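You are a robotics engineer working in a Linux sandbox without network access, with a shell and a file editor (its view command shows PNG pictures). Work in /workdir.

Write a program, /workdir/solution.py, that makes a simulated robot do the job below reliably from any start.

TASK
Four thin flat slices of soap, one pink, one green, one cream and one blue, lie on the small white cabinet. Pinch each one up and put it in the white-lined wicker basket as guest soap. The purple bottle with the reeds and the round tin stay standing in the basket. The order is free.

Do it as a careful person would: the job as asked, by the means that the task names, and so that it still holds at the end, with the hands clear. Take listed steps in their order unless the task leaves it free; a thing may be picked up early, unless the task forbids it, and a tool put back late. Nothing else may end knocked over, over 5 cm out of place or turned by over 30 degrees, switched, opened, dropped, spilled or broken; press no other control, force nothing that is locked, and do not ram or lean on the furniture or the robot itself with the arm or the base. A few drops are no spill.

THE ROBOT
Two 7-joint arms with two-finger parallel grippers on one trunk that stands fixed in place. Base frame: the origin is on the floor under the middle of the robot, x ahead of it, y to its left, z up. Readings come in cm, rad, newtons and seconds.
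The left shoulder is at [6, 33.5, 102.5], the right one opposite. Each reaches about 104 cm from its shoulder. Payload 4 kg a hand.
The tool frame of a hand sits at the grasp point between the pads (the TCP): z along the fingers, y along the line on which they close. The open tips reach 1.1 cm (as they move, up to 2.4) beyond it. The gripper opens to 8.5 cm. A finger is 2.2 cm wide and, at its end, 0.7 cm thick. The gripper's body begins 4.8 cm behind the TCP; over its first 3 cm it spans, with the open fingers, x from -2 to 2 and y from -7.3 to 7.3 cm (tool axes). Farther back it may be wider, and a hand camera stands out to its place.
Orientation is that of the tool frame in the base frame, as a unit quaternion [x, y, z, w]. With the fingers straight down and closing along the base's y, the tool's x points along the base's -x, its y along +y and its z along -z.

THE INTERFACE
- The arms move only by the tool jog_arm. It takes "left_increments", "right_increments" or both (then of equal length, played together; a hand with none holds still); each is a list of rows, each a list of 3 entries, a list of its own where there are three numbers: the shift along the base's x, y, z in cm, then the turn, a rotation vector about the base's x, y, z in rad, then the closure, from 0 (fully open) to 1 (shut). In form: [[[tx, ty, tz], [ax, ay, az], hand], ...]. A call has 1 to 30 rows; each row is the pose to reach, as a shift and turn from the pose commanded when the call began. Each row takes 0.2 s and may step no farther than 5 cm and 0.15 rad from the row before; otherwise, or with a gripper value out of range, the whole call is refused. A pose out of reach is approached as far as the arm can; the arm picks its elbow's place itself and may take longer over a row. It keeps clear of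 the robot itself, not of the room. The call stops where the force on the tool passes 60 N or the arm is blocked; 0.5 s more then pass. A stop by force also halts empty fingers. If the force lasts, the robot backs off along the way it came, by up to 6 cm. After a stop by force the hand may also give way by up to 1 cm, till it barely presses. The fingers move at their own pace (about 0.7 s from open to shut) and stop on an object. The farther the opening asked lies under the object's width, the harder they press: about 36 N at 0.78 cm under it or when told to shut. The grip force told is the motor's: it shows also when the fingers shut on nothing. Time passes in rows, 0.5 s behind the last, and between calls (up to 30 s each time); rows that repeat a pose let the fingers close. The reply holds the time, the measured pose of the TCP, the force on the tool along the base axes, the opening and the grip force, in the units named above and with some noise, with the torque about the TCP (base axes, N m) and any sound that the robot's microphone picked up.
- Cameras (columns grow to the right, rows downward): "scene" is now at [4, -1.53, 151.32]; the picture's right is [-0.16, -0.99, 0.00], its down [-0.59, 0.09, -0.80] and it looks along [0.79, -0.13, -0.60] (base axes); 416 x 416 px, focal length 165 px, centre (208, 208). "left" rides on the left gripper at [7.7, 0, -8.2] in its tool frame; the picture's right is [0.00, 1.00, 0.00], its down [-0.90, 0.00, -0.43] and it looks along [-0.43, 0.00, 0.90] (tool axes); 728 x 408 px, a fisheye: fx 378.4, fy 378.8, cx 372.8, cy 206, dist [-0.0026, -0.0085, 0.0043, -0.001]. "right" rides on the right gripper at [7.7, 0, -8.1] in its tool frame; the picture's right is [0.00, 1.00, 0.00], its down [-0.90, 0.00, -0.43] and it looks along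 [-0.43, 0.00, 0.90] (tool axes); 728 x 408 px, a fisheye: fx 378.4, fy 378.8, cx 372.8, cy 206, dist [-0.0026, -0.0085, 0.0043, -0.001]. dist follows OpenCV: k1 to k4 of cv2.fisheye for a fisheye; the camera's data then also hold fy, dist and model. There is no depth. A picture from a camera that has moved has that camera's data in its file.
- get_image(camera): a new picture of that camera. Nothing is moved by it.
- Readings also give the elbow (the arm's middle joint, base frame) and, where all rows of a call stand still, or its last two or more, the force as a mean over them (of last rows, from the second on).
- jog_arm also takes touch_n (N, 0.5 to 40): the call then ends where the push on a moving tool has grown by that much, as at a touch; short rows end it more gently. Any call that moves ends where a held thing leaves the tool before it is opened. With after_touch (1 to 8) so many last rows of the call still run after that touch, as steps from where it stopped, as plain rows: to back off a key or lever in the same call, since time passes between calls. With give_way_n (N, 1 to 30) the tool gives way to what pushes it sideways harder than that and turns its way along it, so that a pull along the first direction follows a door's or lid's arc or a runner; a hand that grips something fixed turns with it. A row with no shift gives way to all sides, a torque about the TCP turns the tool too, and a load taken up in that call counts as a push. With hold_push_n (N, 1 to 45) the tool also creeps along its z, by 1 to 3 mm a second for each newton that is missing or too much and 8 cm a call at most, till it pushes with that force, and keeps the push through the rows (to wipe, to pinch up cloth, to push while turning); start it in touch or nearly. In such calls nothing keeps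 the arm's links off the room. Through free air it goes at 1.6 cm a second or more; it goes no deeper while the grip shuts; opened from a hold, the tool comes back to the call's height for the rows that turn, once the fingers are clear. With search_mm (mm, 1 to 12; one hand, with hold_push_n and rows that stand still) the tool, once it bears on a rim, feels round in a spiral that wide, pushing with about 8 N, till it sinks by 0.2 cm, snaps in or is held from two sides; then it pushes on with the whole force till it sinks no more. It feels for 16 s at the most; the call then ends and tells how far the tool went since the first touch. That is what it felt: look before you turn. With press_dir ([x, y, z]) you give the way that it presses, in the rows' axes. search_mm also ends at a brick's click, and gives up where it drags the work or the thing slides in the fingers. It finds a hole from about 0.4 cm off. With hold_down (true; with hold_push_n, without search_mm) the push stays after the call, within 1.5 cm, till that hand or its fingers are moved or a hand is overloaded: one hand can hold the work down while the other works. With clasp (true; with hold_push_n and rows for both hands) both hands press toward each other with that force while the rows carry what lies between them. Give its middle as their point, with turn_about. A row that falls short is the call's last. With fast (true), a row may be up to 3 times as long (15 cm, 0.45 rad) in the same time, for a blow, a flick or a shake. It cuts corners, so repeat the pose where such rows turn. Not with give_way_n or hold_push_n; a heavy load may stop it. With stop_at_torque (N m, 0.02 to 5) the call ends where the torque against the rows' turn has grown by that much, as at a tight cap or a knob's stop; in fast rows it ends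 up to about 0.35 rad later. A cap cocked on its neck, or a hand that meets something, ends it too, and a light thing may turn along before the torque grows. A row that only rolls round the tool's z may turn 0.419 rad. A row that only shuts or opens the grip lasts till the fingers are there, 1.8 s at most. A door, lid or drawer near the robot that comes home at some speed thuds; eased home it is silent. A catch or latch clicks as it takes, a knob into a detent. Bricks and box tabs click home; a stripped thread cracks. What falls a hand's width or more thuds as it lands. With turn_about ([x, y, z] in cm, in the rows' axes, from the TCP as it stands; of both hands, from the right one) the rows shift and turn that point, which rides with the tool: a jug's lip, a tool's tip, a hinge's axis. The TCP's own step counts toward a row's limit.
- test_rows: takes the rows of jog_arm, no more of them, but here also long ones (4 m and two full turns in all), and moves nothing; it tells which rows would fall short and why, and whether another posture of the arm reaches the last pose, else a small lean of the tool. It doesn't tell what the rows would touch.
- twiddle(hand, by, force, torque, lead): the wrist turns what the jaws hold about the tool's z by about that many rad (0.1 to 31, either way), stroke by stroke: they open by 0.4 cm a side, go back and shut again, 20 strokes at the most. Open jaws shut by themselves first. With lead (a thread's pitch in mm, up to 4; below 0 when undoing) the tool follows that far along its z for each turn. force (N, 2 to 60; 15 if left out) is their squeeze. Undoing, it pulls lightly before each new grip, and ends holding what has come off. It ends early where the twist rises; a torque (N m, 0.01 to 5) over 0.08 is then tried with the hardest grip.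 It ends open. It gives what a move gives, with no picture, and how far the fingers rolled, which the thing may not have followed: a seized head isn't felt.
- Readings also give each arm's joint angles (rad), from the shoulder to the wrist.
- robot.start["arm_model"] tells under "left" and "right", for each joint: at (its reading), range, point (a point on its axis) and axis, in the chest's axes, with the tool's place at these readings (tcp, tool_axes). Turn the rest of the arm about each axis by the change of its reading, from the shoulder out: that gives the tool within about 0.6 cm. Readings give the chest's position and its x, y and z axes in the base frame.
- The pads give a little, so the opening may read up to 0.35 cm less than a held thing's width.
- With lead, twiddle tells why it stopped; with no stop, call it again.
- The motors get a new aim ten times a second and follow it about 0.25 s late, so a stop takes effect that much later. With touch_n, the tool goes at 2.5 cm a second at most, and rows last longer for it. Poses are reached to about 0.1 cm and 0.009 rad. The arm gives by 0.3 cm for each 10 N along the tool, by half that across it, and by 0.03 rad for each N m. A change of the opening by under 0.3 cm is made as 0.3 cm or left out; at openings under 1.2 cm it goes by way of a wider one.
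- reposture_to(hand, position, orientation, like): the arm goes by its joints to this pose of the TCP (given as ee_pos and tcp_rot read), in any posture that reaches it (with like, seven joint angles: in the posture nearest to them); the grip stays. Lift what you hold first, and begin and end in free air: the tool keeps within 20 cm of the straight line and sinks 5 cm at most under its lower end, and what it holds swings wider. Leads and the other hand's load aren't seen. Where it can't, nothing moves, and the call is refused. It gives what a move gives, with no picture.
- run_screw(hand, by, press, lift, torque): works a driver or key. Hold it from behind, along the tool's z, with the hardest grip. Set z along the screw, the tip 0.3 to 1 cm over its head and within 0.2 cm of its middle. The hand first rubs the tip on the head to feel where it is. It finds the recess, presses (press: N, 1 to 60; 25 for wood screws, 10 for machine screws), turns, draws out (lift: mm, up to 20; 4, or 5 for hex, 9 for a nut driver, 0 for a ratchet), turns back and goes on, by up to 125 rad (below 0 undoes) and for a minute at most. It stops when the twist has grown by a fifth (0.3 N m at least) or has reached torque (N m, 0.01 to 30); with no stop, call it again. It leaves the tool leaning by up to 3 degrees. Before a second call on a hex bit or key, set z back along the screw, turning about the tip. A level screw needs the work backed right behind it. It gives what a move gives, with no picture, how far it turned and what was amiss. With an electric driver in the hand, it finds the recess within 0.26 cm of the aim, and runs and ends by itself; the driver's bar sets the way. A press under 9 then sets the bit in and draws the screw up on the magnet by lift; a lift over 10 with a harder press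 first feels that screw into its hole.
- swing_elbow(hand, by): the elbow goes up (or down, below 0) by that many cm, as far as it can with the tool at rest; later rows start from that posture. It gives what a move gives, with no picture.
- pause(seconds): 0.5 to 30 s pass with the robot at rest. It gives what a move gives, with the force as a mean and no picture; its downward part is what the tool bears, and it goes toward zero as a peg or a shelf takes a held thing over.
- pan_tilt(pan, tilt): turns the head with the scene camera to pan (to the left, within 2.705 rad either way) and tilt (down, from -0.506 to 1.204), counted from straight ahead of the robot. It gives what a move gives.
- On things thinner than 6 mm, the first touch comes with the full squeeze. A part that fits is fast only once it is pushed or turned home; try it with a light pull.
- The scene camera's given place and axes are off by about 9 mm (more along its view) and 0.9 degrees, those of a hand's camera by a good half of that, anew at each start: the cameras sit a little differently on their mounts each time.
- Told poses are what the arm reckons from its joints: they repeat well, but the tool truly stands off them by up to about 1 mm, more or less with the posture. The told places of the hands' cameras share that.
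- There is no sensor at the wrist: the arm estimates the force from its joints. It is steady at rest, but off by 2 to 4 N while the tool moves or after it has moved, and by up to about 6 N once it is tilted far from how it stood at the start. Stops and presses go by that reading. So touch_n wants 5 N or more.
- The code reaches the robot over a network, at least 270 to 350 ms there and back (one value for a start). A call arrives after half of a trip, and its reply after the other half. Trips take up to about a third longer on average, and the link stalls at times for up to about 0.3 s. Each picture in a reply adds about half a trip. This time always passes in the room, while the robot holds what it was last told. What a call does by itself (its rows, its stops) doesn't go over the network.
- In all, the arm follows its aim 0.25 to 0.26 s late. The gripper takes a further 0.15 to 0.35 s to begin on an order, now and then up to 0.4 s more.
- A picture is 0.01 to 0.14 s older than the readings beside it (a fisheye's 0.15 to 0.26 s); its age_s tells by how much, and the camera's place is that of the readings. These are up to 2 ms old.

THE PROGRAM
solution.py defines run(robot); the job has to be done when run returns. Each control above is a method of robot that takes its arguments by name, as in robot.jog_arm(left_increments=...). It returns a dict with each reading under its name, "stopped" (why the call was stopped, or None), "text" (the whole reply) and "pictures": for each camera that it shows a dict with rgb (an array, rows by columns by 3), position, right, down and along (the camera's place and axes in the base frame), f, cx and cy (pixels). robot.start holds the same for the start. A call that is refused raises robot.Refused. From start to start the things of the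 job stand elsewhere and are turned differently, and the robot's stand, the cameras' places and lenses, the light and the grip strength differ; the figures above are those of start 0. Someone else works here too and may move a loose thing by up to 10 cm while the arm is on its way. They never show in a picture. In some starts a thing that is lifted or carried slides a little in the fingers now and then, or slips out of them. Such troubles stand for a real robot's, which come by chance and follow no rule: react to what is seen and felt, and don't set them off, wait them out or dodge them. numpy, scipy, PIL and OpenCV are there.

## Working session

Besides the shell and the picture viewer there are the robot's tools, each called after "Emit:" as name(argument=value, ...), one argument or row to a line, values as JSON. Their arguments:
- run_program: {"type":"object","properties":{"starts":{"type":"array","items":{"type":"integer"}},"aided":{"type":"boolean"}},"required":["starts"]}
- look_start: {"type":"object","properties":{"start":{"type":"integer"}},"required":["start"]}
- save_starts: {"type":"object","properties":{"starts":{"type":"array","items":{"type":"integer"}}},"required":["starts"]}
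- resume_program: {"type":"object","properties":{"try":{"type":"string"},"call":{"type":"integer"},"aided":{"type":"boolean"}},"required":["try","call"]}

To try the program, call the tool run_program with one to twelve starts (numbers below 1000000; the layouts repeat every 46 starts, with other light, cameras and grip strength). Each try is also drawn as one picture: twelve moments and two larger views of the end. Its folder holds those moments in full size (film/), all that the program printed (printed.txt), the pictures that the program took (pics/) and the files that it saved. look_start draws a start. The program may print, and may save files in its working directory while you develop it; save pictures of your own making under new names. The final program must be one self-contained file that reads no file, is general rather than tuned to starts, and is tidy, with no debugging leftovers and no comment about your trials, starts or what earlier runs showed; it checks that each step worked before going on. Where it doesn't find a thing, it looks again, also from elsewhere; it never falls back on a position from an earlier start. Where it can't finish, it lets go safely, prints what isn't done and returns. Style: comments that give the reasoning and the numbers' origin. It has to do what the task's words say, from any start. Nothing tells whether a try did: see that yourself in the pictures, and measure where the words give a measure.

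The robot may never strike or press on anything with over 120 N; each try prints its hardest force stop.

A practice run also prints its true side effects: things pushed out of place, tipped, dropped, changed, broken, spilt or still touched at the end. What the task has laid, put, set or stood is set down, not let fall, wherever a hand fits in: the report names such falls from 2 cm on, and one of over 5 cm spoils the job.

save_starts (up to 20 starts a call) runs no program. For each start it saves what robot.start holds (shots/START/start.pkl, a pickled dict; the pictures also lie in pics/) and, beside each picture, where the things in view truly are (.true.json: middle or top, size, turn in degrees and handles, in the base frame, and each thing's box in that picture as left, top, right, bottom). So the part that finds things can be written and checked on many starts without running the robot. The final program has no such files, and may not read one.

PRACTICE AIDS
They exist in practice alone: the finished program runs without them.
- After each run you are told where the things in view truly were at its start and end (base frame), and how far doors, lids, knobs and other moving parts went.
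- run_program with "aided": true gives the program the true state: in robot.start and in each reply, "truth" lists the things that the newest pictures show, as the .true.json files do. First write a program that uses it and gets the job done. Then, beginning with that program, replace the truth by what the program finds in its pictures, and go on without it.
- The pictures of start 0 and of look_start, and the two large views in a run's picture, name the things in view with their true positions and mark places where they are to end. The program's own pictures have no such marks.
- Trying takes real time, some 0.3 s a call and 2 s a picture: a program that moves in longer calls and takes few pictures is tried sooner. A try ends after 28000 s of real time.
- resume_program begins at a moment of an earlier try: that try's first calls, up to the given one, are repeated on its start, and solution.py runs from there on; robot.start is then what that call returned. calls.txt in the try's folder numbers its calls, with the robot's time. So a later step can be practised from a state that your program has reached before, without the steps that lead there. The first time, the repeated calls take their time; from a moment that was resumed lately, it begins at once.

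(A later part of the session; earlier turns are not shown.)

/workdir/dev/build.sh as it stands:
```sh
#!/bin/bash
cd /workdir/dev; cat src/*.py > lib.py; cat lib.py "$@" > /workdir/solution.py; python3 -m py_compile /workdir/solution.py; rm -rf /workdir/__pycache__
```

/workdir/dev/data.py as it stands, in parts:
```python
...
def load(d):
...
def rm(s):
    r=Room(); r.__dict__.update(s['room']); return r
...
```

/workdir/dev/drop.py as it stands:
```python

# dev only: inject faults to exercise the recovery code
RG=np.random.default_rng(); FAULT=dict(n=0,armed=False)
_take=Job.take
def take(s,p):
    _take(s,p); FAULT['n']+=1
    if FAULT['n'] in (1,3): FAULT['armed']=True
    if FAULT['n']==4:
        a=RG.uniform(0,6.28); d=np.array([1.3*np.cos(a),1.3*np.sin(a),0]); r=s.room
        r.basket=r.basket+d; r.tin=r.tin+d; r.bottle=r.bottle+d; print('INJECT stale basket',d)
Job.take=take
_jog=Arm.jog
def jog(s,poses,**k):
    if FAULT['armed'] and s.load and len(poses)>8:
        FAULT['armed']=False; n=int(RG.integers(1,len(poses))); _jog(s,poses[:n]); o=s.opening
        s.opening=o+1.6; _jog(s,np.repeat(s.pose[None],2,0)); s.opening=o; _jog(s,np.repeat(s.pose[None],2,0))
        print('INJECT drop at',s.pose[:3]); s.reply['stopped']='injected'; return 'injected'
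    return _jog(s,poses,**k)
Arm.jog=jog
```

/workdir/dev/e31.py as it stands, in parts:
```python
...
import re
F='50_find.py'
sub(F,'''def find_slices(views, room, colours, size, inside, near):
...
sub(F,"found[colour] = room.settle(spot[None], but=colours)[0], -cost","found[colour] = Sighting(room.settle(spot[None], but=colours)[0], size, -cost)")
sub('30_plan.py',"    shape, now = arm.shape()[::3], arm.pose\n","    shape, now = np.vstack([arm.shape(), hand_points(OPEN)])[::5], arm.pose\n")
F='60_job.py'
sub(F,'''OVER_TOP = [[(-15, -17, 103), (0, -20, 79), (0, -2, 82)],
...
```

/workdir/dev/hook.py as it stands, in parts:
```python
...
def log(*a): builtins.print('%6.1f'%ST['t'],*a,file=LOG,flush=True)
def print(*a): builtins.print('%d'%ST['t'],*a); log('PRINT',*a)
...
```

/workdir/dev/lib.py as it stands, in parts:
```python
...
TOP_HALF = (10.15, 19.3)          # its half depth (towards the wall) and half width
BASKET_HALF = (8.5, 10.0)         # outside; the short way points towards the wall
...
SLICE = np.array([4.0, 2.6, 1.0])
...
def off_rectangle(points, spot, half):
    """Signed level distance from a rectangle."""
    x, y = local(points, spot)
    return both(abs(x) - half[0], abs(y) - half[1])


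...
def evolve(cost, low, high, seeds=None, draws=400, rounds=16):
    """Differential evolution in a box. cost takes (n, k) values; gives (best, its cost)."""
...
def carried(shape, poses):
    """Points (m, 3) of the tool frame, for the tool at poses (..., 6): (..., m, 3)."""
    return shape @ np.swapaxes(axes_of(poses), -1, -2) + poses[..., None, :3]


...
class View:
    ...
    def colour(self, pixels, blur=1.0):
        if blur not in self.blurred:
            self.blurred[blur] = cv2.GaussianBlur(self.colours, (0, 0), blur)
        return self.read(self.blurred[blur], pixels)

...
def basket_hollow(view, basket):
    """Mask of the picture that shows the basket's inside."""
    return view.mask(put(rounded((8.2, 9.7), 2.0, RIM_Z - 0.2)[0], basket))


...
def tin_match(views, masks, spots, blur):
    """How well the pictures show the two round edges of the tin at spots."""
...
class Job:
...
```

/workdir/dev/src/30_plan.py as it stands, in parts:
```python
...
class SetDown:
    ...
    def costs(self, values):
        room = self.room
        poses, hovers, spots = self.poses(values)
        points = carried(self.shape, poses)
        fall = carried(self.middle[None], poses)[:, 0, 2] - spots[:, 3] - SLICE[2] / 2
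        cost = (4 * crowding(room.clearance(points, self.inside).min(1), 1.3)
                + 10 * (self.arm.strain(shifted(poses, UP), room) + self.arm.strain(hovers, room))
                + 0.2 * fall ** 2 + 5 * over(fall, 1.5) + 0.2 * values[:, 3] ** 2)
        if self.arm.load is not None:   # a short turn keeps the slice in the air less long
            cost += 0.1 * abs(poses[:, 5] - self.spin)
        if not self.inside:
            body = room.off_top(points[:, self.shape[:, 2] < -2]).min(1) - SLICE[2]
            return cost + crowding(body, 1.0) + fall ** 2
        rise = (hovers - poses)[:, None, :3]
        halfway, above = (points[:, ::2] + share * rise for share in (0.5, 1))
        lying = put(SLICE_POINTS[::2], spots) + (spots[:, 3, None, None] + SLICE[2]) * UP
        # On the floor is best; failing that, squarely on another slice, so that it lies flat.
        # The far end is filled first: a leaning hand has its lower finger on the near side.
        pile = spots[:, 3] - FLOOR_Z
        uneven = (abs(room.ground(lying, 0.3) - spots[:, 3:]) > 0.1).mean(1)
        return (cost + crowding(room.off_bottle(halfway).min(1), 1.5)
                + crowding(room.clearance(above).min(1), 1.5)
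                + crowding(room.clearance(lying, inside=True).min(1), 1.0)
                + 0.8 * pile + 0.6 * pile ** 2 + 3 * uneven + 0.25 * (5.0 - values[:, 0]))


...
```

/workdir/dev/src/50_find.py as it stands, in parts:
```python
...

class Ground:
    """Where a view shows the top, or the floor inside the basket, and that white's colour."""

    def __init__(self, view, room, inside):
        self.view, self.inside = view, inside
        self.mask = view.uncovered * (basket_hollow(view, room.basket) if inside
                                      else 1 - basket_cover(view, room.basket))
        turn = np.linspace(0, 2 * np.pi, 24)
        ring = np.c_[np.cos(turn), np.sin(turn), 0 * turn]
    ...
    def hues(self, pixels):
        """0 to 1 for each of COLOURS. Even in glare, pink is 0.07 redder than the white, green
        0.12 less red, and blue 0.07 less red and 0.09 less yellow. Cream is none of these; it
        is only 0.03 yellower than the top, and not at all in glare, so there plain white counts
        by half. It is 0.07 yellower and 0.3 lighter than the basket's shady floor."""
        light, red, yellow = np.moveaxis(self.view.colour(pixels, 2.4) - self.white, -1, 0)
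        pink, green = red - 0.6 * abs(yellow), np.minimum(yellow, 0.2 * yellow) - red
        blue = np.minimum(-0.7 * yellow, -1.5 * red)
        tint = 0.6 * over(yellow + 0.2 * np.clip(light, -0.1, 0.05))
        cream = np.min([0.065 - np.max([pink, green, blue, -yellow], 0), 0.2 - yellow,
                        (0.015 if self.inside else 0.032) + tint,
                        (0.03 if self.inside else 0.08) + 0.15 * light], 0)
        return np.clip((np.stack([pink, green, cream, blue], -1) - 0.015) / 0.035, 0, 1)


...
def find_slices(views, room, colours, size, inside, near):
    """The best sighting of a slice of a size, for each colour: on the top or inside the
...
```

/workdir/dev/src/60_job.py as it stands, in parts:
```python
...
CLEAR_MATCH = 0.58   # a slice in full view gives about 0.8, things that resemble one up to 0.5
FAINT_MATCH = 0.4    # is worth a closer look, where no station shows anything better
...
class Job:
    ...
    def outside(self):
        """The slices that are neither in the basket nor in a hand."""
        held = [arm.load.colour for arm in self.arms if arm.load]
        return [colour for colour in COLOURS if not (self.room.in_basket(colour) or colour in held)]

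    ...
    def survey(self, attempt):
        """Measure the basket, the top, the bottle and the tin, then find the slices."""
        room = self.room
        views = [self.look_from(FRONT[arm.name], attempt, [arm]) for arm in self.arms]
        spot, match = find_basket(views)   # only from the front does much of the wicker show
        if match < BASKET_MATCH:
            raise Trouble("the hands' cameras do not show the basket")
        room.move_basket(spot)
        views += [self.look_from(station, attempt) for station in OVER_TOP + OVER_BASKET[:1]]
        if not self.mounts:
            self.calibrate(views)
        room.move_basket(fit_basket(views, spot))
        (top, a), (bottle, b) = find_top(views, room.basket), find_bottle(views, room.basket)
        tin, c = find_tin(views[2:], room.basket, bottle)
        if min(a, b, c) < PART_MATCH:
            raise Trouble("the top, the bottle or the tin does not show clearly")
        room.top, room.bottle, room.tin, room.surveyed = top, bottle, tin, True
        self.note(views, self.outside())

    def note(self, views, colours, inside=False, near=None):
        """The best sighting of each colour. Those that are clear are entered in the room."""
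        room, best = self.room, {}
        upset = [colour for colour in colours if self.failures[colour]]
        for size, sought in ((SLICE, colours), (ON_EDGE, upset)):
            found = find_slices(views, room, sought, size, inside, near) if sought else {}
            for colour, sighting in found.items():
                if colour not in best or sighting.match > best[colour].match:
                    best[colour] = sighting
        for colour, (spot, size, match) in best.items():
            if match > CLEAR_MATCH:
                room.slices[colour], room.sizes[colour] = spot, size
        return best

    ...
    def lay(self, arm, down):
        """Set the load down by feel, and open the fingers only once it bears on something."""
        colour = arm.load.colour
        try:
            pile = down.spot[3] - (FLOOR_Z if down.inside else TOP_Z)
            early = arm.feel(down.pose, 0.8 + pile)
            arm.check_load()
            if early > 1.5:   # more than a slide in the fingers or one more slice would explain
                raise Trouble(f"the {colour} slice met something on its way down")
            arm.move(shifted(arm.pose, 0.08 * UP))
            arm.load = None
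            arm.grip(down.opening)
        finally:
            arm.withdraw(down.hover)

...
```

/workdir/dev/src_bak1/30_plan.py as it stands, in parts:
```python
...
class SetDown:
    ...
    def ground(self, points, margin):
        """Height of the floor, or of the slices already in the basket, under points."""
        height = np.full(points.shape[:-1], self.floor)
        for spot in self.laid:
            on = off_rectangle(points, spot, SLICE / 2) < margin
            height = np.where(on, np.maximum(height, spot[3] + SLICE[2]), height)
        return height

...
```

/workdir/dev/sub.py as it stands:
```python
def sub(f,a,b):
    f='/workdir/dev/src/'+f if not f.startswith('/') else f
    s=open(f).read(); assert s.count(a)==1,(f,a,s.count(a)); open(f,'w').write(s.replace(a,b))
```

View /workdir/pics/m.png

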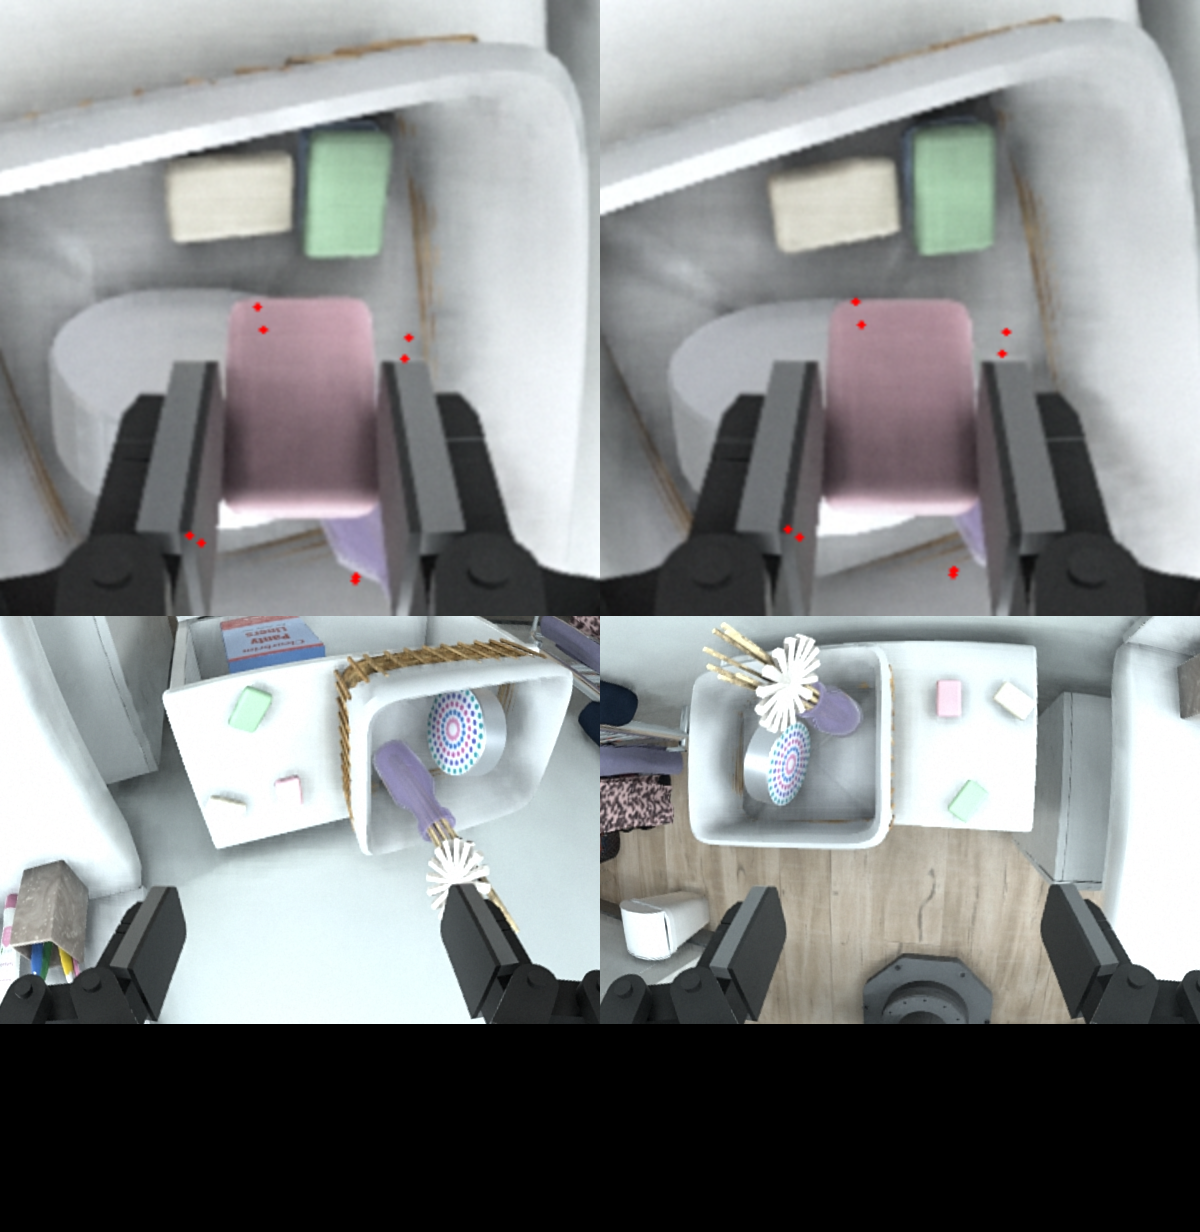

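```bash
cd /workdir/dev && cat > e32.py <<'E'
from sub import sub
F='50_find.py'
sub(F,'''        is only 0.03 yellower than the top, and not at all in glare, so there plain white counts
        by half. It is 0.07 yellower and 0.3 lighter than the basket's shady floor."""
        light, red, yellow = np.moveaxis(self.view.colour(pixels, 2.4) - self.white, -1, 0)
''','''        is 0.07 yellower and 0.3 lighter than the basket's shady floor, but at most 0.05 yellower
        than the top, so there plain white counts by half. What is overexposed may be any."""
        colours = self.view.colour(pixels, 2.4)
        glare = 0.03 * (colours[..., :1] > GLARE)
        light, red, yellow = np.moveaxis(colours - self.white, -1, 0)
''')
sub(F,'''        return np.clip((np.stack([pink, green, cream, blue], -1) - 0.015) / 0.035, 0, 1)
''','''        hues = np.maximum(np.stack([pink, green, cream, blue], -1), glare)
        return np.clip((hues - 0.015) / 0.035, 0, 1)
''')
sub(F,'''class Ground:''','''GLARE = np.log(246 + 12)   # the lightness from which the clipping at 255 wipes pale hues out


class Ground:''')
F='30_plan.py'
sub(F,'''        uneven = (abs(room.ground(lying, 0.3) - spots[:, 3:]) > 0.1).mean(1)
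        return (cost + crowding''','''        uneven = (abs(room.ground(lying, 0.3) - spots[:, 3:]) > 0.1).mean(1)
        # Passing within 3 mm of a pile, the hand or its load may catch on it this much too high.
        low = carried(self.low, poses)
        snag = (room.ground(low, 0.3) - low[..., 2]).max(1)
        return (cost + snag + crowding''')
F='60_job.py'
sub(F,'''        self.note(views, self.outside())

    def note(self, views, colours, inside=False, near=None):
        """The best sighting of each colour. Those that are clear are entered in the room."""''','''        self.note(views, self.outside(), least=FAINT_MATCH)

    def note(self, views, colours, inside=False, near=None, least=CLEAR_MATCH):
        """The best sighting of each colour. Those that are good enough are entered in the room."""''')
sub(F,'''            if match > CLEAR_MATCH:
                room.slices[colour], room.sizes''','''            if match > least:
                room.slices[colour], room.sizes''')
sub(F,'''            if early > 1.5:   # more than a slide in the fingers or one more slice would explain
''','''            # A slide in the fingers or one more slice explain 1.5 cm; both at once are rare.
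            if early > (1.5 if self.failures[colour] < 2 else 2.5):
''')
E
python3 e32.py && ./build.sh hook.py; awk 'length>100' src/*.py; ./s.sh 022 | grep -E "take" | sed 's/.*| lay/lay/; s/| near.*| in/| in/' | cut -c1-250; python3 - <<'E'
from data import *
for d,i,spot,c in(('022_start13816',26,[87.17,-5.42,.02],'pink'),('022_start13816',28,[87.17,-5.42,.02],'pink'),('022_start13816',30,[87.17,-5.42,.02],'pink'),('022_start9229',18,[80.6,-9.03,.16],'pink'),('021_start9229',20,[76.6,-11.76,-.03],'pink'),('021_start9225',7,[62.04,44.56,1.91],'cream')):
    S=load(d); print(d,i,find_slices([S[i]['v']],rm(S[i]),[c],SLICE,False,np.array(spot))[c])
E
```

```text
lay 0.64 2.95 3.55 2.75 | feel -0.06 0.01 -0.03 0.28 -0.07 -0.26 0.00 0.01 -0.04 0.42 | in 0.77 0.56 0.54 0.54 0.80 0.80 | tin 0.76 0.76 0.74 0.77
lay 0.31 1.99 2.17 5.13 | feel -0.09 0.04 -0.01 -0.00 -0.07 -0.02 -0.04 -0.00 -0.09 -0.08 | in 0.80 0.80 0.72 0.81 | tin 0.72 0.51 0.53 0.66
lay 0.43 1.79 2.39 3.17 | feel -0.03 -0.08 -0.06 -0.03 -0.03 -0.06 -0.03 0.56 | in 0.78 0.80 0.80 0.77 | tin 0.75 0.74 0.52 0.51
lay 0.30 2.20 1.94 3.12 3.06 | feel -0.06 0.05 -0.07 0.16 -0.07 -0.03 -0.04 1.76 1.42 | in 0.09 0.09 0.09 0.09 0.10 0.19 0.18 0.18 0.18 0.18 0.79 0.79 0.79 0.33 0.13 0.55 0.49 0.49 | tin 0.67 0.59 0.81 0.48 0.70 0.50
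lay 0.32 2.53 3.43 3.26 | feel -0.06 0.41 -0.06 0.02 -0.06 0.46 -0.07 0.01 -0.07 -0.02 | in 0.80 0.78 0.57 0.53 0.57 0.80 | tin 0.54 0.50 0.48 0.80 0.46 0.79
lay 0.96 2.36 4.54 5.39 | feel -0.14 -0.04 -0.08 0.75 -0.09 0.05 -0.08 -0.39 -0.13 -0.03 -0.09 0.10 | in 0.79 0.80 0.80 0.81 | tin 0.72 0.79 0.75 0.76
lay 0.60 3.17 4.88 5.58 | feel -0.07 0.40 -0.07 -0.02 -0.07 -0.04 -0.14 0.01 -0.05 -0.27 | in 0.09 0.07 0.12 0.12 0.12 0.13 0.25 0.25 0.25 0.21 0.79 0.80 0.79 0.80 | tin 0.75 0.80 0.71 0.79
lay 0.40 1.39 2.04 4.62 | feel 0.01 0.00 0.00 0.45 0.03 0.04 0.01 0.94 | in 0.81 0.79 0.79 0.80 | tin 0.73 0.57 0.52 0.49 0.79
lay 0.46 0.85 2.21 3.43 | feel 0.02 -0.20 -0.12 0.59 0.03 0.54 -0.11 -0.15 | in 0.78 0.80 0.80 0.81 | tin 0.56 0.63 0.48 0.84 0.66
lay 0.36 2.67 5.30 5.99 | feel -0.06 0.20 -0.08 0.04 -0.03 -0.57 -0.04 0.08 | in 0.79 0.79 0.77 0.55 0.58 | tin 0.71 0.84 0.69 0.47 0.83
lay 0.63 1.29 1.75 3.13 | feel -0.08 -0.32 -0.08 0.01 -0.08 -0.03 -0.05 0.06 | in 0.12 0.10 0.13 0.13 0.13 0.14 0.12 0.12 0.21 0.21 0.16 0.79 0.81 0.78 0.79 | tin 0.74 0.52 0.56 0.56
lay 0.67 2.55 4.08 4.68 | feel -0.13 -0.02 -0.18 0.29 -0.10 -0.01 -0.13 0.14 -0.09 -0.08 -0.00 -0.10 0.22 | in 0.79 0.79 0.81 0.01 0.50 0.52 0.52 | tin 0.76 0.77 0.59 0.72
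022_start13816 26 Sighting(spot=array([87.19, -5.33, -0.  , 78.2 ]), size=array([4. , 2.6, 1. ]), match=0.30466793823341126)
022_start13816 28 Sighting(spot=array([87.14, -5.33,  3.12, 78.2 ]), size=array([4. , 2.6, 1. ]), match=0.33043865327292693)
022_start13816 30 Sighting(spot=array([86.78, -5.3 ,  0.24, 78.2 ]), size=array([4. , 2.6, 1. ]), match=0.16461866698026462)
022_start9229 18 Sighting(spot=array([80.75, -8.73,  0.14, 78.2 ]), size=array([4. , 2.6, 1. ]), match=0.43753691118120164)
021_start9229 20 Sighting(spot=array([ 76.4 , -11.44,   0.01,  78.2 ]), size=array([4. , 2.6, 1. ]), match=0.3975887896152185)
021_start9225 7 Sighting(spot=array([62.01, 44.52,  1.95, 78.2 ]), size=array([4. , 2.6, 1. ]), match=0.3581540208868147)
```

```bash
cd /workdir/dev && cat > move.py <<'E'

# dev only: pretend that a slice was moved, by falsifying where it is believed to be
MV=dict(n=0); RM=np.random.default_rng()
_choose=Job.choose
def choose(s,colours):
    MV['n']+=1; r=s.room
    if MV['n'] in (1,4):
        c=_choose(s,colours).colour
        for _ in range(200):
            p=r.slices[c]+(*RM.uniform(-7,7,2)*(1 if MV['n']==1 else .25),RM.uniform(-.5,.5),0)
            if off_rectangle(p,r.top,TOP_HALF)<-2 and off_rectangle(p,r.basket,BASKET_HALF)>1.5:
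                print('INJECT stale',c,r.slices[c],p); r.slices[c]=p; colours=[c]; break
    return _choose(s,colours)
Job.choose=choose
E
./build.sh hook.py drop.py move.py
```

```text
(no output)
```

Emit:
run_program(
  starts=[18400,18404,18408,18411,18415,18421],
  aided=true,
)

```text
start 18400: the program ran to its end; ended at 619 s after 285 calls; force stops 0; side effects: none; picture: runs/023_start18400/film.png
truly, at the start (base frame, cm): soap end middle [74.8, -15.5, 78.7], turned -2.0 degrees; wicker basket top [71.5, 4.5, 78.7], turned 0.0 degrees; soap end middle [65.4, -13.0, 78.7], turned 143.0 degrees; soap end middle [71.8, -10.2, 78.7], turned 20.0 degrees; soap end middle [69.0, 16.7, 78.7], turned 90.0 degrees; diffuser flower middle [75.1, -0.6, 88.9], turned -20.0 degrees
truly, at the end (base frame, cm): soap end middle [75.8, 9.9, 79.2], turned 86.0 degrees; wicker basket top [71.5, 4.5, 78.7], turned 0.0 degrees; soap end middle [75.9, 10.4, 80.2], turned 82.0 degrees; soap end middle [69.3, 9.8, 79.2], turned 78.0 degrees; soap end middle [72.8, 11.8, 79.2], turned -96.0 degrees; hair band middle [55.8, 54.5, 85.0], its own corners [[52.5, 54.3, 75.0], [56.7, 54.0, 74.6], [58.7, 55.8, 78.0], [54.2, 55.6, 77.5]], 11% lying open; sweatshirt middle [66.9, 61.8, 98.8], its own corners (two of the hem, then the upper outer ends) [[55.8, 74.8, 58.0], [78.8, 48.5, 69.1], [80.8, 70.3, 127.8], [69.2, 80.3, 126.9]], the middle of its top edge [73.8, 73.8, 127.8], 25% lying open; basin tap lever middle [75.0, -54.8, 92.1], turned to -0.0 degrees (shut 0.0, open 25.0); toothbrush middle [80.7, -41.9, 89.9], turned -23.0 degrees; tap head middle [79.3, -54.8, 90.9], turned to -0.0 degrees (shut -40.0, open 40.0); toothbrush middle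 [81.5, -38.1, 90.0], turned -59.0 degrees; toothbrush middle [82.5, -41.9, 89.8], turned 29.0 degrees; tongue cleaner middle [82.7, -37.0, 91.3], turned 1.0 degrees; soap pump middle [79.4, -63.6, 93.5], slid to -0.0 (shut 0.0, open 1.1); toothbrush holder middle [80.2, -39.5, 84.9], turned 0.0 degrees; pop-up plug middle [63.9, -54.5, 71.7], slid to -0.0 (shut 0.0, open 1.1)
truly, parts that move: basin tap lever turns from 0 (shut) to 25 (open) degrees: -0 at the start, -0 to -0 on the way, -0 at the end; tap head turns from -40 (shut) to 40 (open) degrees: -0 at the start, -0 to -0 on the way, -0 at the end; soap pump slides from 0 (shut) to 11 (open) mm: -0 at the start, -0 to -0 on the way, -0 at the end; pop-up plug slides from 0 (shut) to 11 (open) mm: -0 at the start, -0 to -0 on the way, -0 at the end
48 INJECT stale blue [69.09 17.02  1.56 78.2 ] [65.64 16.85  1.23 78.2 ]
69 Trouble: the blue slice does not show where it was.
121 INJECT drop at [ 66.52 -11.74  88.35]
122 Trouble: the green slice slipped out of the fingers.
201 INJECT stale blue [69.12 17.07  1.38 78.2 ] [68.9  16.21  1.08 78.2 ]
247 INJECT drop at [69.38 18.38 92.  ]
248 Trouble: the blue slice slipped out of the fingers.
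286 INJECT stale basket [-1.24  0.38  0.  ]
306 Trouble: the basket or the tin is not where it was.
619 All four are in the basket.

start 18404: the program ran to its end; ended at 843 s after 369 calls; force stops 0; side effects: none; picture: runs/023_start18404/film.png
truly, at the start (base frame, cm): soap end middle [85.6, -15.4, 78.7], turned 114.0 degrees; soap end middle [75.4, -17.5, 78.7], turned -31.0 degrees; soap end middle [77.7, -9.5, 78.7], turned -77.0 degrees; soap end middle [83.2, 16.7, 78.7], turned 90.0 degrees
truly, at the end (base frame, cm): soap end middle [91.8, 9.3, 80.2], turned -98.0 degrees; soap end middle [89.4, 9.9, 80.7], turned 82.0 degrees; soap end middle [86.6, 8.9, 79.2], turned 6.0 degrees; soap end middle [90.3, 9.9, 79.2], turned 105.0 degrees; hair band middle [65.8, 54.5, 85.0], its own corners [[62.5, 54.3, 75.0], [66.7, 54.0, 74.6], [68.7, 55.8, 78.0], [64.2, 55.6, 77.5]], 11% lying open; sweatshirt middle [76.9, 61.8, 98.8], its own corners (two of the hem, then the upper outer ends) [[65.8, 74.8, 58.0], [88.8, 48.5, 69.1], [90.8, 70.3, 127.8], [79.2, 80.3, 126.9]], the middle of its top edge [83.8, 73.8, 127.8], 25% lying open; basin tap lever middle [85.0, -54.8, 92.1], turned to -0.0 degrees (shut 0.0, open 25.0)
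truly, parts that move: basin tap lever turns from 0 (shut) to 25 (open) degrees: -0 at the start, -0 to -0 on the way, -0 at the end; pop-up plug slides from 0 (shut) to 11 (open) mm: -0 at the start, -0 to -0 on the way, -0 at the end
74 INJECT stale green [ 75.14 -17.44   2.59  78.2 ] [ 77.96 -17.11   3.03  78.2 ]
126 INJECT drop at [77.25 -8.23 92.53]
128 Trouble: the green slice slipped out of the fingers.
259 INJECT drop at [ 81.86 -16.02  84.8 ]
260 Trouble: the pink slice slipped out of the fingers.
284 INJECT stale pink [ 81.8  -15.56   2.19  78.2 ] [ 81.83 -16.88   1.82  78.2 ]
310 Trouble: the pink slice lies otherwise than thought.
338 INJECT stale basket [-0.57  1.17  0.  ]
356 Trouble: the basket or the tin is not where it was.
842 All four are in the basket.

start 18408: the program ran to its end; ended at 555 s after 247 calls; force stops 0; side effects: none; picture: runs/023_start18408/film.png
truly, at the start (base frame, cm): soap end middle [65.4, -15.3, 78.7], turned 176.0 degrees; wicker basket top [76.1, 4.5, 78.7], turned 0.0 degrees; soap end middle [77.3, -12.1, 78.7], turned 2.0 degrees; soap end middle [70.7, -14.2, 78.7], turned -102.0 degrees; soap end middle [73.6, 16.7, 78.7], turned 90.0 degrees; diffuser flower middle [79.7, -0.6, 88.9], turned -20.0 degrees; diffuser reed middle [79.3, 0.8, 89.8], turned -110.0 degrees; patterned tin middle [75.1, 6.0, 82.9], turned -12.0 degrees; diffuser reed middle [79.7, 1.3, 90.0], turned -155.0 degrees; diffuser reed middle [79.3, 0.1, 89.6], turned -65.0 degrees
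truly, at the end (base frame, cm): soap end middle [73.4, 0.0, 79.2], turned -81.0 degrees; wicker basket top [76.1, 4.5, 78.7], turned 0.0 degrees; soap end middle [80.0, 10.5, 80.2], turned 74.0 degrees; soap end middle [76.9, 11.9, 79.2], turned -172.0 degrees; soap end middle [81.0, 9.8, 79.2], turned 84.0 degrees; hair band middle [55.8, 54.5, 85.0], its own corners [[52.5, 54.3, 75.0], [56.7, 54.0, 74.6], [58.7, 55.8, 78.0], [54.2, 55.6, 77.5]], 11% lying open; sweatshirt middle [66.9, 61.8, 98.8], its own corners (two of the hem, then the upper outer ends) [[55.8, 74.8, 58.0], [78.8, 48.5, 69.1], [80.8, 70.3, 127.8], [69.2, 80.3, 126.9]], the middle of its top edge [73.8, 73.8, 127.8], 25% lying open; basin tap lever middle [75.0, -54.8, 92.1], turned to -0.0 degrees (shut 0.0, open 25.0); toothbrush middle [80.7, -41.9, 89.9], turned -23.0 degrees; tap head middle [79.3, -54.8, 90.9], turned to -0.0 degrees (shut -40.0, open 40.0); toothbrush middle [81.5, -38.1, 90.0], turned -59.0 degrees; toothbrush middle [82.5, -41.9, 89.8], turned 29.0 degrees; tongue cleaner middle [82.7, -37.0, 91.3], turned 1.0 degrees; toothbrush holder middle [80.2, -39.5, 84.9], turned 0.0 degrees; soap pump middle [79.4, -63.6, 93.5], slid to -0.0 (shut 0.0, open 1.1); pop-up plug middle [63.9, -54.5, 71.7], slid to -0.0 (shut 0.0, open 1.1)
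truly, parts that move: basin tap lever turns from 0 (shut) to 25 (open) degrees: -0 at the start, -0 to -0 on the way, -0 at the end; tap head turns from -40 (shut) to 40 (open) degrees: -0 at the start, -0 to -0 on the way, -0 at the end; soap pump slides from 0 (shut) to 11 (open) mm: -0 at the start, -0 to -0 on the way, -0 at the end; pop-up plug slides from 0 (shut) to 11 (open) mm: -0 at the start, -0 to -0 on the way, -0 at the end
65 INJECT stale pink [ 65.59 -15.31  -0.05  78.2 ] [ 68.73 -16.43   0.16  78.2 ]
123 INJECT drop at [69.23 -1.04 93.18]
124 Trouble: the pink slice slipped out of the fingers.
243 INJECT drop at [ 69.28 -12.49  88.34]
245 Trouble: the cream slice slipped out of the fingers.
259 INJECT stale cream [ 69.84 -12.92   1.83  78.2 ] [ 70.55 -14.51   1.74  78.2 ]
303 INJECT stale basket [ 1.14 -0.63  0.  ]
325 Trouble: the basket or the tin is not where it was.
554 All four are in the basket.

start 18411: the program ran to its end; ended at 640 s after 290 calls; force stops 0; side effects: none; picture: runs/023_start18411/film.png
truly, at the start (base frame, cm): soap end middle [71.3, -18.8, 78.7], turned 53.0 degrees; wicker basket top [70.8, -0.5, 78.7], turned 0.0 degrees; soap end middle [64.8, -23.0, 78.7], turned 90.0 degrees; soap end middle [79.2, -15.2, 78.7], turned -63.0 degrees; soap end middle [68.3, 11.7, 78.7], turned 90.0 degrees; diffuser flower middle [74.4, -5.6, 88.9], turned -20.0 degrees; toothbrush middle [81.5, -43.1, 90.0], turned -59.0 degrees; toothbrush middle [80.7, -46.9, 89.9], turned -23.0 degrees; diffuser reed middle [74.0, -4.9, 89.6], turned -65.0 degrees; diffuser reed middle [75.2, -5.3, 90.8], turned 25.0 degrees; tongue cleaner middle [82.7, -42.0, 91.3], turned 1.0 degrees; diffuser reed middle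 [74.0, -4.2, 89.8], turned -110.0 degrees; diffuser reed middle [75.6, -4.8, 90.6], turned 70.0 degrees; diffuser reed middle [74.4, -3.7, 90.0], turned -155.0 degrees
truly, at the end (base frame, cm): soap end middle [73.3, 6.1, 79.7], turned -93.0 degrees; wicker basket top [70.8, -0.5, 78.7], turned 0.0 degrees; soap end middle [75.7, 5.0, 79.2], turned 85.0 degrees; soap end middle [73.5, 5.1, 80.9], turned -11.0 degrees; soap end middle [70.4, 6.2, 79.2], turned 87.0 degrees; hair band middle [55.8, 49.5, 85.0], its own corners [[52.5, 49.3, 75.0], [56.7, 49.0, 74.6], [58.7, 50.8, 78.0], [54.2, 50.6, 77.5]], 11% lying open; sweatshirt middle [66.9, 56.8, 98.8], its own corners (two of the hem, then the upper outer ends) [[55.8, 69.8, 58.0], [78.8, 43.5, 69.1], [80.8, 65.3, 127.8], [69.2, 75.3, 126.9]], the middle of its top edge [73.8, 68.8, 127.8], 25% lying open; basin tap lever middle [75.0, -59.8, 92.1], turned to -0.0 degrees (shut 0.0, open 25.0); toothbrush middle [80.7, -46.9, 89.9], turned -23.0 degrees; tap head middle [79.3, -59.8, 90.9], turned to -0.0 degrees (shut -40.0, open 40.0); toothbrush middle [81.5, -43.1, 90.0], turned -59.0 degrees; toothbrush middle [82.5, -46.9, 89.8], turned 29.0 degrees; tongue cleaner middle [82.7, -42.0, 91.3], turned 1.0 degrees; toothbrush holder middle [80.2, -44.5, 84.9], turned 0.0 degrees; pop-up plug middle [63.9, -59.5, 71.7], slid to -0.0 (shut 0.0, open 1.1); soap pump middle [79.4, -68.6, 93.5], slid to -0.0 (shut 0.0, open 1.1)
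truly, parts that move: basin tap lever turns from 0 (shut) to 25 (open) degrees: -0 at the start, -0 to -0 on the way, -0 at the end; tap head turns from -40 (shut) to 40 (open) degrees: -0 at the start, -0 to -0 on the way, -0 at the end; pop-up plug slides from 0 (shut) to 11 (open) mm: -0 at the start, -0 to -0 on the way, -0 at the end; soap pump slides from 0 (shut) to 11 (open) mm: -0 at the start, -0 to -0 on the way, -0 at the end
48 INJECT stale pink [ 71.09 -18.55   0.93  78.2 ] [ 76.67 -14.41   0.89  78.2 ]
75 Trouble: the pink slice does not show where it was.
122 INJECT drop at [ 66.55 -15.42  90.96]
124 Trouble: the green slice slipped out of the fingers.
207 INJECT stale pink [ 71.39 -18.46   0.9   78.2 ] [ 72.78 -17.35   0.63  78.2 ]
261 INJECT drop at [ 68.52 -15.29  90.51]
262 Trouble: the pink slice slipped out of the fingers.
296 INJECT stale basket [-0.87  0.97  0.  ]
315 Trouble: the basket or the tin is not where it was.
639 All four are in the basket.

start 18415: the program ran to its end; ended at 1378 s after 577 calls; force stops 0; side effects: soap end on the floor; soap end on the floor; picture: runs/023_start18415/film.png
truly, at the start (base frame, cm): soap end middle [88.5, -6.8, 78.7], turned -46.0 degrees; soap end middle [81.8, -11.7, 78.7], turned 81.0 degrees; soap end middle [79.9, -5.7, 78.7], turned 99.0 degrees; soap end middle [78.2, 21.7, 78.7], turned 90.0 degrees
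truly, at the end (base frame, cm): soap end middle [51.0, 32.5, 0.5], turned 9.0 degrees; soap end middle [83.8, 14.5, 79.2], turned 165.0 degrees; soap end middle [83.2, 15.5, 80.2], turned 173.0 degrees; hair band middle [65.8, 59.5, 85.0], its own corners [[62.5, 59.3, 75.0], [66.7, 59.0, 74.6], [68.7, 60.8, 78.0], [64.2, 60.6, 77.5]], 11% lying open; sweatshirt middle [76.9, 66.8, 98.8], its own corners (two of the hem, then the upper outer ends) [[65.8, 79.8, 58.0], [88.8, 53.5, 69.1], [90.8, 75.3, 127.8], [79.2, 85.3, 126.9]], the middle of its top edge [83.8, 78.8, 127.8], 25% lying open; basin tap lever middle [85.0, -49.8, 92.1], turned to -0.0 degrees (shut 0.0, open 25.0)
truly, parts that move: basin tap lever turns from 0 (shut) to 25 (open) degrees: -0 at the start, -0 to -0 on the way, -0 at the end; tap head turns from -40 (shut) to 40 (open) degrees: -0 at the start, -0 to -0 on the way, -0 at the end; pop-up plug slides from 0 (shut) to 11 (open) mm: -0 at the start, -0 to -0 on the way, -0 at the end
70 INJECT stale blue [77.94 21.76  1.57 78.2 ] [80.03 21.46  1.08 78.2 ]
120 INJECT drop at [78.68 21.73 92.61]
122 Trouble: the blue slice slipped out of the fingers.
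221 Trouble: the blue slice is nowhere to be seen.
313 Trouble: the blue slice is nowhere to be seen.
404 Trouble: the blue slice is nowhere to be seen.
516 Trouble: the blue slice is nowhere to be seen.
606 Trouble: the blue slice is nowhere to be seen.
727 INJECT drop at [ 78.98 -11.02  84.78]
729 Trouble: the pink slice slipped out of the fingers.
735 INJECT stale pink [ 78.9  -10.47   2.5   78.2 ] [ 78.41 -11.38   2.88  78.2 ]
777 INJECT stale basket [ 1.18 -0.55  0.  ]
794 Trouble: the basket or the tin is not where it was.
812 Trouble: the pink slice slipped out of the fingers.
992 Trouble: the pink slice is nowhere to be seen.
1098 Trouble: the pink slice is nowhere to be seen.
1192 Trouble: the pink slice is nowhere to be seen.
1300 Trouble: the pink slice is nowhere to be seen.
1377 Not in the basket: pink, blue.

start 18421: the program ran to its end; ended at 548 s after 250 calls; force stops 0; side effects: none; picture: runs/023_start18421/film.png
truly, at the start (base frame, cm): soap end middle [81.4, -5.1, 78.7], turned 163.0 degrees; soap end middle [74.2, -8.9, 78.7], turned 94.0 degrees; soap end middle [86.7, -10.2, 78.7], turned -19.0 degrees; soap end middle [79.0, 21.7, 78.7], turned 90.0 degrees
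truly, at the end (base frame, cm): soap end middle [83.1, 15.8, 79.2], turned 99.0 degrees; soap end middle [80.8, 2.6, 79.2], turned 15.0 degrees; soap end middle [86.5, 14.8, 79.2], turned 101.0 degrees; hair band middle [60.8, 59.5, 85.0], its own corners [[57.5, 59.3, 75.0], [61.7, 59.0, 74.6], [63.7, 60.8, 78.0], [59.2, 60.6, 77.5]], 11% lying open; sweatshirt middle [71.9, 66.8, 98.8], its own corners (two of the hem, then the upper outer ends) [[60.8, 79.8, 58.0], [83.8, 53.5, 69.1], [85.8, 75.3, 127.8], [74.2, 85.3, 126.9]], the middle of its top edge [78.8, 78.8, 127.8], 25% lying open; basin tap lever middle [80.0, -49.8, 92.1], turned to -0.0 degrees (shut 0.0, open 25.0); toothbrush middle [85.7, -36.9, 89.9], turned -23.0 degrees; tap head middle [84.3, -49.8, 90.9], turned to -0.0 degrees (shut -40.0, open 40.0); toothbrush middle [86.5, -33.1, 90.0], turned -59.0 degrees; toothbrush middle [87.5, -36.9, 89.8], turned 29.0 degrees; pop-up plug middle [68.9, -49.5, 71.7], slid to -0.0 (shut 0.0, open 1.1)
truly, parts that move: basin tap lever turns from 0 (shut) to 25 (open) degrees: -0 at the start, -0 to -0 on the way, -0 at the end; pop-up plug slides from 0 (shut) to 11 (open) mm: -0 at the start, -0 to -0 on the way, -0 at the end; tap head turns from -40 (shut) to 40 (open) degrees: -0 at the start, -0 to -0 on the way, -0 at the end
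54 INJECT stale blue [79.25 21.83  1.59 78.2 ] [72.74 21.09  1.97 78.2 ]
77 Trouble: the blue slice does not show where it was.
164 INJECT drop at [76.68  1.88 93.41]
166 Trouble: the cream slice slipped out of the fingers.
237 INJECT stale green [74.6  -8.65  1.63 78.2 ] [75.87 -7.8   1.79 78.2 ]
281 INJECT drop at [75.24  9.43 93.21]
282 Trouble: the green slice slipped out of the fingers.
319 INJECT stale basket [-1.22  0.44  0.  ]
401 Trouble: the basket or the tin is not where it was.
547 All four are in the basket.
```

```bash
cd /workdir/dev && ./build.sh hook.py; awk '$1>735 && $1<815' ../runs/023_start18415/log.txt | grep -v "EDGE\|laying" | tr -s ' ' | cut -c1-170; awk '$4>755 && $4<815' ../runs/023_start18415/jog.txt | tr -s ' ' | sed -E 's/\[[^]]*\] model [^ ]+ [^ ]+//' | cut -c1-230; echo; awk '$1>318 && $1<402' ../runs/023_start18421/log.txt | grep -v "EDGE\|laying" | tr -s ' ' | cut -c1-150
```

```text
 735.6 grip 8.5 -> 8.53 0.0
 735.6 #63 in pink 0.08 |
 735.6 #63 top cream 0.75 [79.87 -5.74 1.72] err 0.05/0.01 dz 0.0 tilt 0 | blue 0.00 | pink 0.77 [ 78.9 -10.47 2.5 ] err 0.20/0.01 dz 0.0 tilt 0 |
 735.6 PRINT INJECT stale pink [ 78.9 -10.47 2.5 78.2 ] [ 78.41 -11.38 2.88 78.2 ]
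 735.6 hover pink left q 0 cost 0.21 [ 78.41 -11.38 2.88 78.2 ] [ -6. -25. 167.]
 758.2 #64 near pink 0.79 [ 78.83 -10.58 2.52] err 0.28/0.02 dz 0.0 tilt 0 |
 761.9 #65 near pink 0.79 [ 78.86 -10.56 2.48] err 0.24/0.01 dz 0.0 tilt 0 |
 761.9 take cost 0.28 [-15. -20. 141.]
 770.4 feel -0.13 [1.3, 0.9, 3.6] gap 3.84 NO TOUCH
 774.3 grip 1.8 -> 2.58 34.2
 777.1 PRINT INJECT stale basket [ 1.18 -0.55 0. ]
 777.1 over pink
 789.5 inhand [-0.06 0.16 0.09] tilt 22 gap 2.58
 789.5 tin_in_place False 0.25
 794.8 inhand [ 0.1 -0.05 0.06] tilt 9 gap 2.58
 794.8 tin_in_place False 0.64
 794.8 PRINT Trouble: the basket or the tin is not where it was.
 794.8 survey
 804.9 inhand [-0.38 -0.01 0.31] tilt 48 gap 2.58
 810.8 STOP stopped in row 20 (left hand): the held thing left the tool; the commanded pose is now the measured one
 812.2 grip 1.8 -> 1.67 0.1
 812.2 PRINT Trouble: the pink slice slipped out of the fingers.
 812.2 survey
left 13 t 758.2 to [ 76.05 -10.81 85.39 -0.1 -0.43 2.91] miss 0.11 0.002  gap 3.81 [1.6, -0.1, -0.5] 
left 7 t 761.9 to [77.31 -9.49 85.43 -0.26 -0.36 2.49] miss 0.08 0.001  gap 3.81 [1.0, 0.2, -0.1] 
left 12 t 766.3 to [ 78.72 -10.47 81.82 -0.26 -0.34 2.46] miss 0.09 0.008  gap 3.81 [1.9, 0.9, 0.1] {'touch_n': 8} 
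left 16 t 770.4 to [ 78.72 -10.47 80.32 -0.26 -0.34 2.46] miss 0.38 0.007  gap 3.84 [1.3, 0.9, 3.6] {'touch_n': 6} 
left 3 t 772.3 to [ 78.75 -10.51 80.91 -0.27 -0.34 2.45] miss 0.22 0.002  gap 3.81 [2.0, 0.3, 2.3] 
left 3 t 774.3 to [ 78.74 -10.5 80.69 -0.27 -0.34 2.45] miss 0.13 0.003  gap 2.58 [2.1, -0.2, 2.8] 
left 8 t 777.1 to [77.38 -9.45 85.45 -0.26 -0.34 2.46] miss 0.34 0.008  gap 2.58 [1.8, 0.0, -0.8] 
left 13 t 785.6 to [76.26 4.74 93.25 -0.04 -0.46 3.6 ] miss 0.08 0.006  gap 2.58 [1.9, 1.8, 1.1] 
left 12 t 789.5 to [82.37 14.67 92.27 0.14 -0.34 4.5 ] miss 0.05 0.005  gap 2.58 [0.8, 0.5, 0.1] 
left 15 t 794.8 to [ 73.76 11.92 104.8 -0.12 -0.38 3.21] miss 0.12 0.009  gap 2.58 [1.1, 0.9, -0.3] 
left 16 t 800.4 to [ 76.01 13.89 108.88 -0.13 -0.47 1.57] miss 0.07 0.006  gap 2.58 [1.1, 0.1, -0.2] 
left 16 t 804.9 to [ 58.55 15.67 109.34 -0.15 -0.45 0.07] miss 0.04 0.005  gap 2.58 [1.3, 0.8, 0.4] 
left 24 t 810.8 to [ 47.03 37.45 108.47 0. 0. 0.57] miss 7.93 0.103  gap 1.67 [1.6, 1.4, 1.2] stopped in row 20 (left hand): the held thing left the tool; the commanded pose is now the measured one
left 3 t 812.2 to [ 53.96 33.59 108.4 -0.03 -0.07 0.5 ] miss 0.03 0.004  gap 1.67 [1.8, 0.7, 0.5] 

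 319.6 PRINT INJECT stale basket [-1.22 0.44 0. ]
 319.6 over pink
 331.3 inhand [-0.01 -0.13 0.03] tilt 0 gap 4.0
 331.3 lay right RELAY cost 0.02 [ -9.59 -18.7 ] [71.94 -9.19 -0.13 78.2 ] [ 29. -4. -97.]
 338.3 feel 0.00 [2.8, -1.2, 0.7] gap 4.0 stopped in row 17 (right hand): the force on the tool change
 339.7 grip 3.2 -> 4.0 34.7
 343.3 grip 4.6 -> 4.57 0.0
 345.5 hover pink left q 0 cost 0.03 [71.94 -9.19 -0.13 78.2 ] [ -2. -13. -7.]
 364.0 MOVED pink [71.7, -9.9, 81.2] 173.0 -> [71.8, -9.2, 78.7] 173.0 0
 364.0 #23 near pink 0.73 [71.82 -9.2 -0.13] err 0.02/0.00 dz 0.0 tilt 0 |
 364.0 take cost 0.04 [ -2. -13. -7.]
 372.9 feel -0.07 [1.3, 2.6, 0.6] gap 3.82 stopped in row 16 (left hand): the force on the tool changed
 376.4 grip 1.8 -> 2.59 34.8
 379.1 over pink
 395.7 inhand [-0.04 -0.21 0.15] tilt 19 gap 2.59
 395.7 tin_in_place False 0.39
 401.0 inhand [-0.28 -0.08 0.07] tilt 35 gap 2.59
 401.0 tin_in_place False 0.64
 401.0 PRINT Trouble: the basket or the tin is not where it was.
 401.0 survey
```

```bash
cd /workdir/dev && for d in ../runs/023_start*; do echo $d; grep inhand $d/log.txt | sed -E 's/ *inhand//; s/tilt.*//' | tr -s ' ' | tr '\n' ';' | cut -c1-420; echo; done; grep -l "held thing left" ../runs/*/log.txt; cat > t29.py <<'E'
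# tin check: right spot against displaced ones
from data import *
from multiprocessing import Pool
cv2.setNumThreads(1)
def one(d):
    S=load(d); out=[]; R=np.random.default_rng(1)
    for i,s in enumerate(S):
        r=rm(s)
        if not s['tag'].startswith('over') or off_rectangle(s['pose'],r.basket,BASKET_HALF)>0 or s['pose'][2]>99: continue
        v=s['v']
        for k,dist in enumerate((0,R.uniform(1.2,2),R.uniform(2,10),R.uniform(2,10))):
            a=R.uniform(0,6.28); e=np.array([dist*np.cos(a),dist*np.sin(a),0]); tin,b=r.tin+e,r.basket+e
            masks=[v.uncovered*basket_hollow(v,b)]
            near,far=(-evolve(lambda sp:-tin_match([v],masks,sp,1.2),tin-w,tin+w,draws=n,rounds=4)[1] for w,n in(((.4,.4,.05),150),((2,2,.1),1500)))
            out.append((dist,near,far))
    return out
D=[d for p in('017','021','022') for d in sorted(glob.glob(f'/workdir/runs/{p}_start*'))]
A=np.array(sum(Pool(2).map(one,D,1),[])); T=A[A[:,0]==0]; F=A[A[:,0]>0]; print(len(T),len(F))
for lo in(.3,.35,.4,.45,.5):
    print(lo,*['| %.2f: doubt %.3f missed %.3f'%(m,(T[:,1]<=np.maximum(lo,T[:,2]-m)).mean(),(F[:,1]>np.maximum(lo,F[:,2]-m)).mean()) for m in(.02,.05)])
E
OMP_NUM_THREADS=1 OPENBLAS_NUM_THREADS=1 python3 t29.py
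```

```text
../runs/023_start18400
 166.6 [-0.23 -0.04 0.31] ; 300.9 [ 0.07 -0.02 0.04] ; 306.3 [0.04 0.1 0.15] ; 315.5 [ 0.23 -0.1 0.16] ; 351.4 [ 0.32 -0.1 0.17] ; 360.2 [0.09 0.15 0.17] ; 363.7 [0.1 0.07 0.23] ; 379.0 [ 0.09 -0.07 0.27] ; 463.3 [-0.19 -0.01 -0.15] ; 468.5 [-0.22 0.1 0.14] ; 547.3 [-0.04 -0.09 0.25] ;

../runs/023_start18404
 183.9 [-0.07 -0.13 0.05] ; 350.8 [-0.1 0.24 -0.05] ; 356.1 [0.21 0.04 0.19] ; 362.0 [ 0.14 -0.05 0.12] ; 424.8 [ 0.16 -0. 0.07] ; 428.6 [ 0.13 -0. 0.15] ; 443.9 [0.04 0.18 0.07] ; 640.6 [0.01 0.24 0.1 ] ; 715.2 [ 0.17 -0.09 0.13] ; 773.4 [-0.07 0.06 0.07] ;

../runs/023_start18408
 175.4 [-0.02 -0.11 0.03] ; 320.1 [-0.05 -0.05 0.12] ; 325.9 [-0.22 -0.05 -0. ] ; 335.4 [-0.1 -0.01 0.07] ; 395.2 [-0.18 -0.08 0.04] ; 398.6 [-0.26 -0.06 -0.01] ; 411.6 [-0.11 -0.12 -0.04] ; 480.6 [ 0.07 -0.09 -0.09] ;

../runs/023_start18411
 171.6 [-0.45 0.06 -0.03] ; 310.6 [-0.29 -0.02 0.03] ; 315.9 [-0.06 0.25 0.02] ; 342.9 [ 0. -0.09 -0.09] ; 356.7 [-0.2 -0.22 -0.02] ; 365.6 [-0.14 0.14 -0.01] ; 408.6 [-0.36 0.03 -0.09] ; 414.0 [-0.07 0.18 0.04] ; 500.8 [-0.08 -0.07 -0.07] ; 571.1 [-0.09 0.01 0.03] ;

../runs/023_start18415
 653.3 [-0.08 0.17 0.18] ; 789.5 [-0.06 0.16 0.09] ; 794.8 [ 0.1 -0.05 0.06] ; 804.9 [-0.38 -0.01 0.31] ;1341.7 [0.31 0.29 0.27] ;

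../runs/023_start18421
 207.1 [ 0.13 0.1 -0.07] ; 331.3 [-0.01 -0.13 0.03] ; 395.7 [-0.04 -0.21 0.15] ; 401.0 [-0.28 -0.08 0.07] ; 409.5 [ 0.03 -0.04 0.1 ] ; 461.4 [ 0.06 -0.06 0.05] ; 469.9 [-0.09 0.03 0.34] ; 473.3 [-0.08 -0.04 0.41] ; 484.4 [ 0. -0.15 0.41] ;

../runs/023_start18415/log.txt
136 408
0.3 | 0.02: doubt 0.037 missed 0.103 | 0.05: doubt 0.022 missed 0.206
0.35 | 0.02: doubt 0.037 missed 0.076 | 0.05: doubt 0.022 missed 0.135
0.4 | 0.02: doubt 0.037 missed 0.044 | 0.05: doubt 0.022 missed 0.081
0.45 | 0.02: doubt 0.044 missed 0.029 | 0.05: doubt 0.037 missed 0.039
0.5 | 0.02: doubt 0.118 missed 0.012 | 0.05: doubt 0.110 missed 0.020
```

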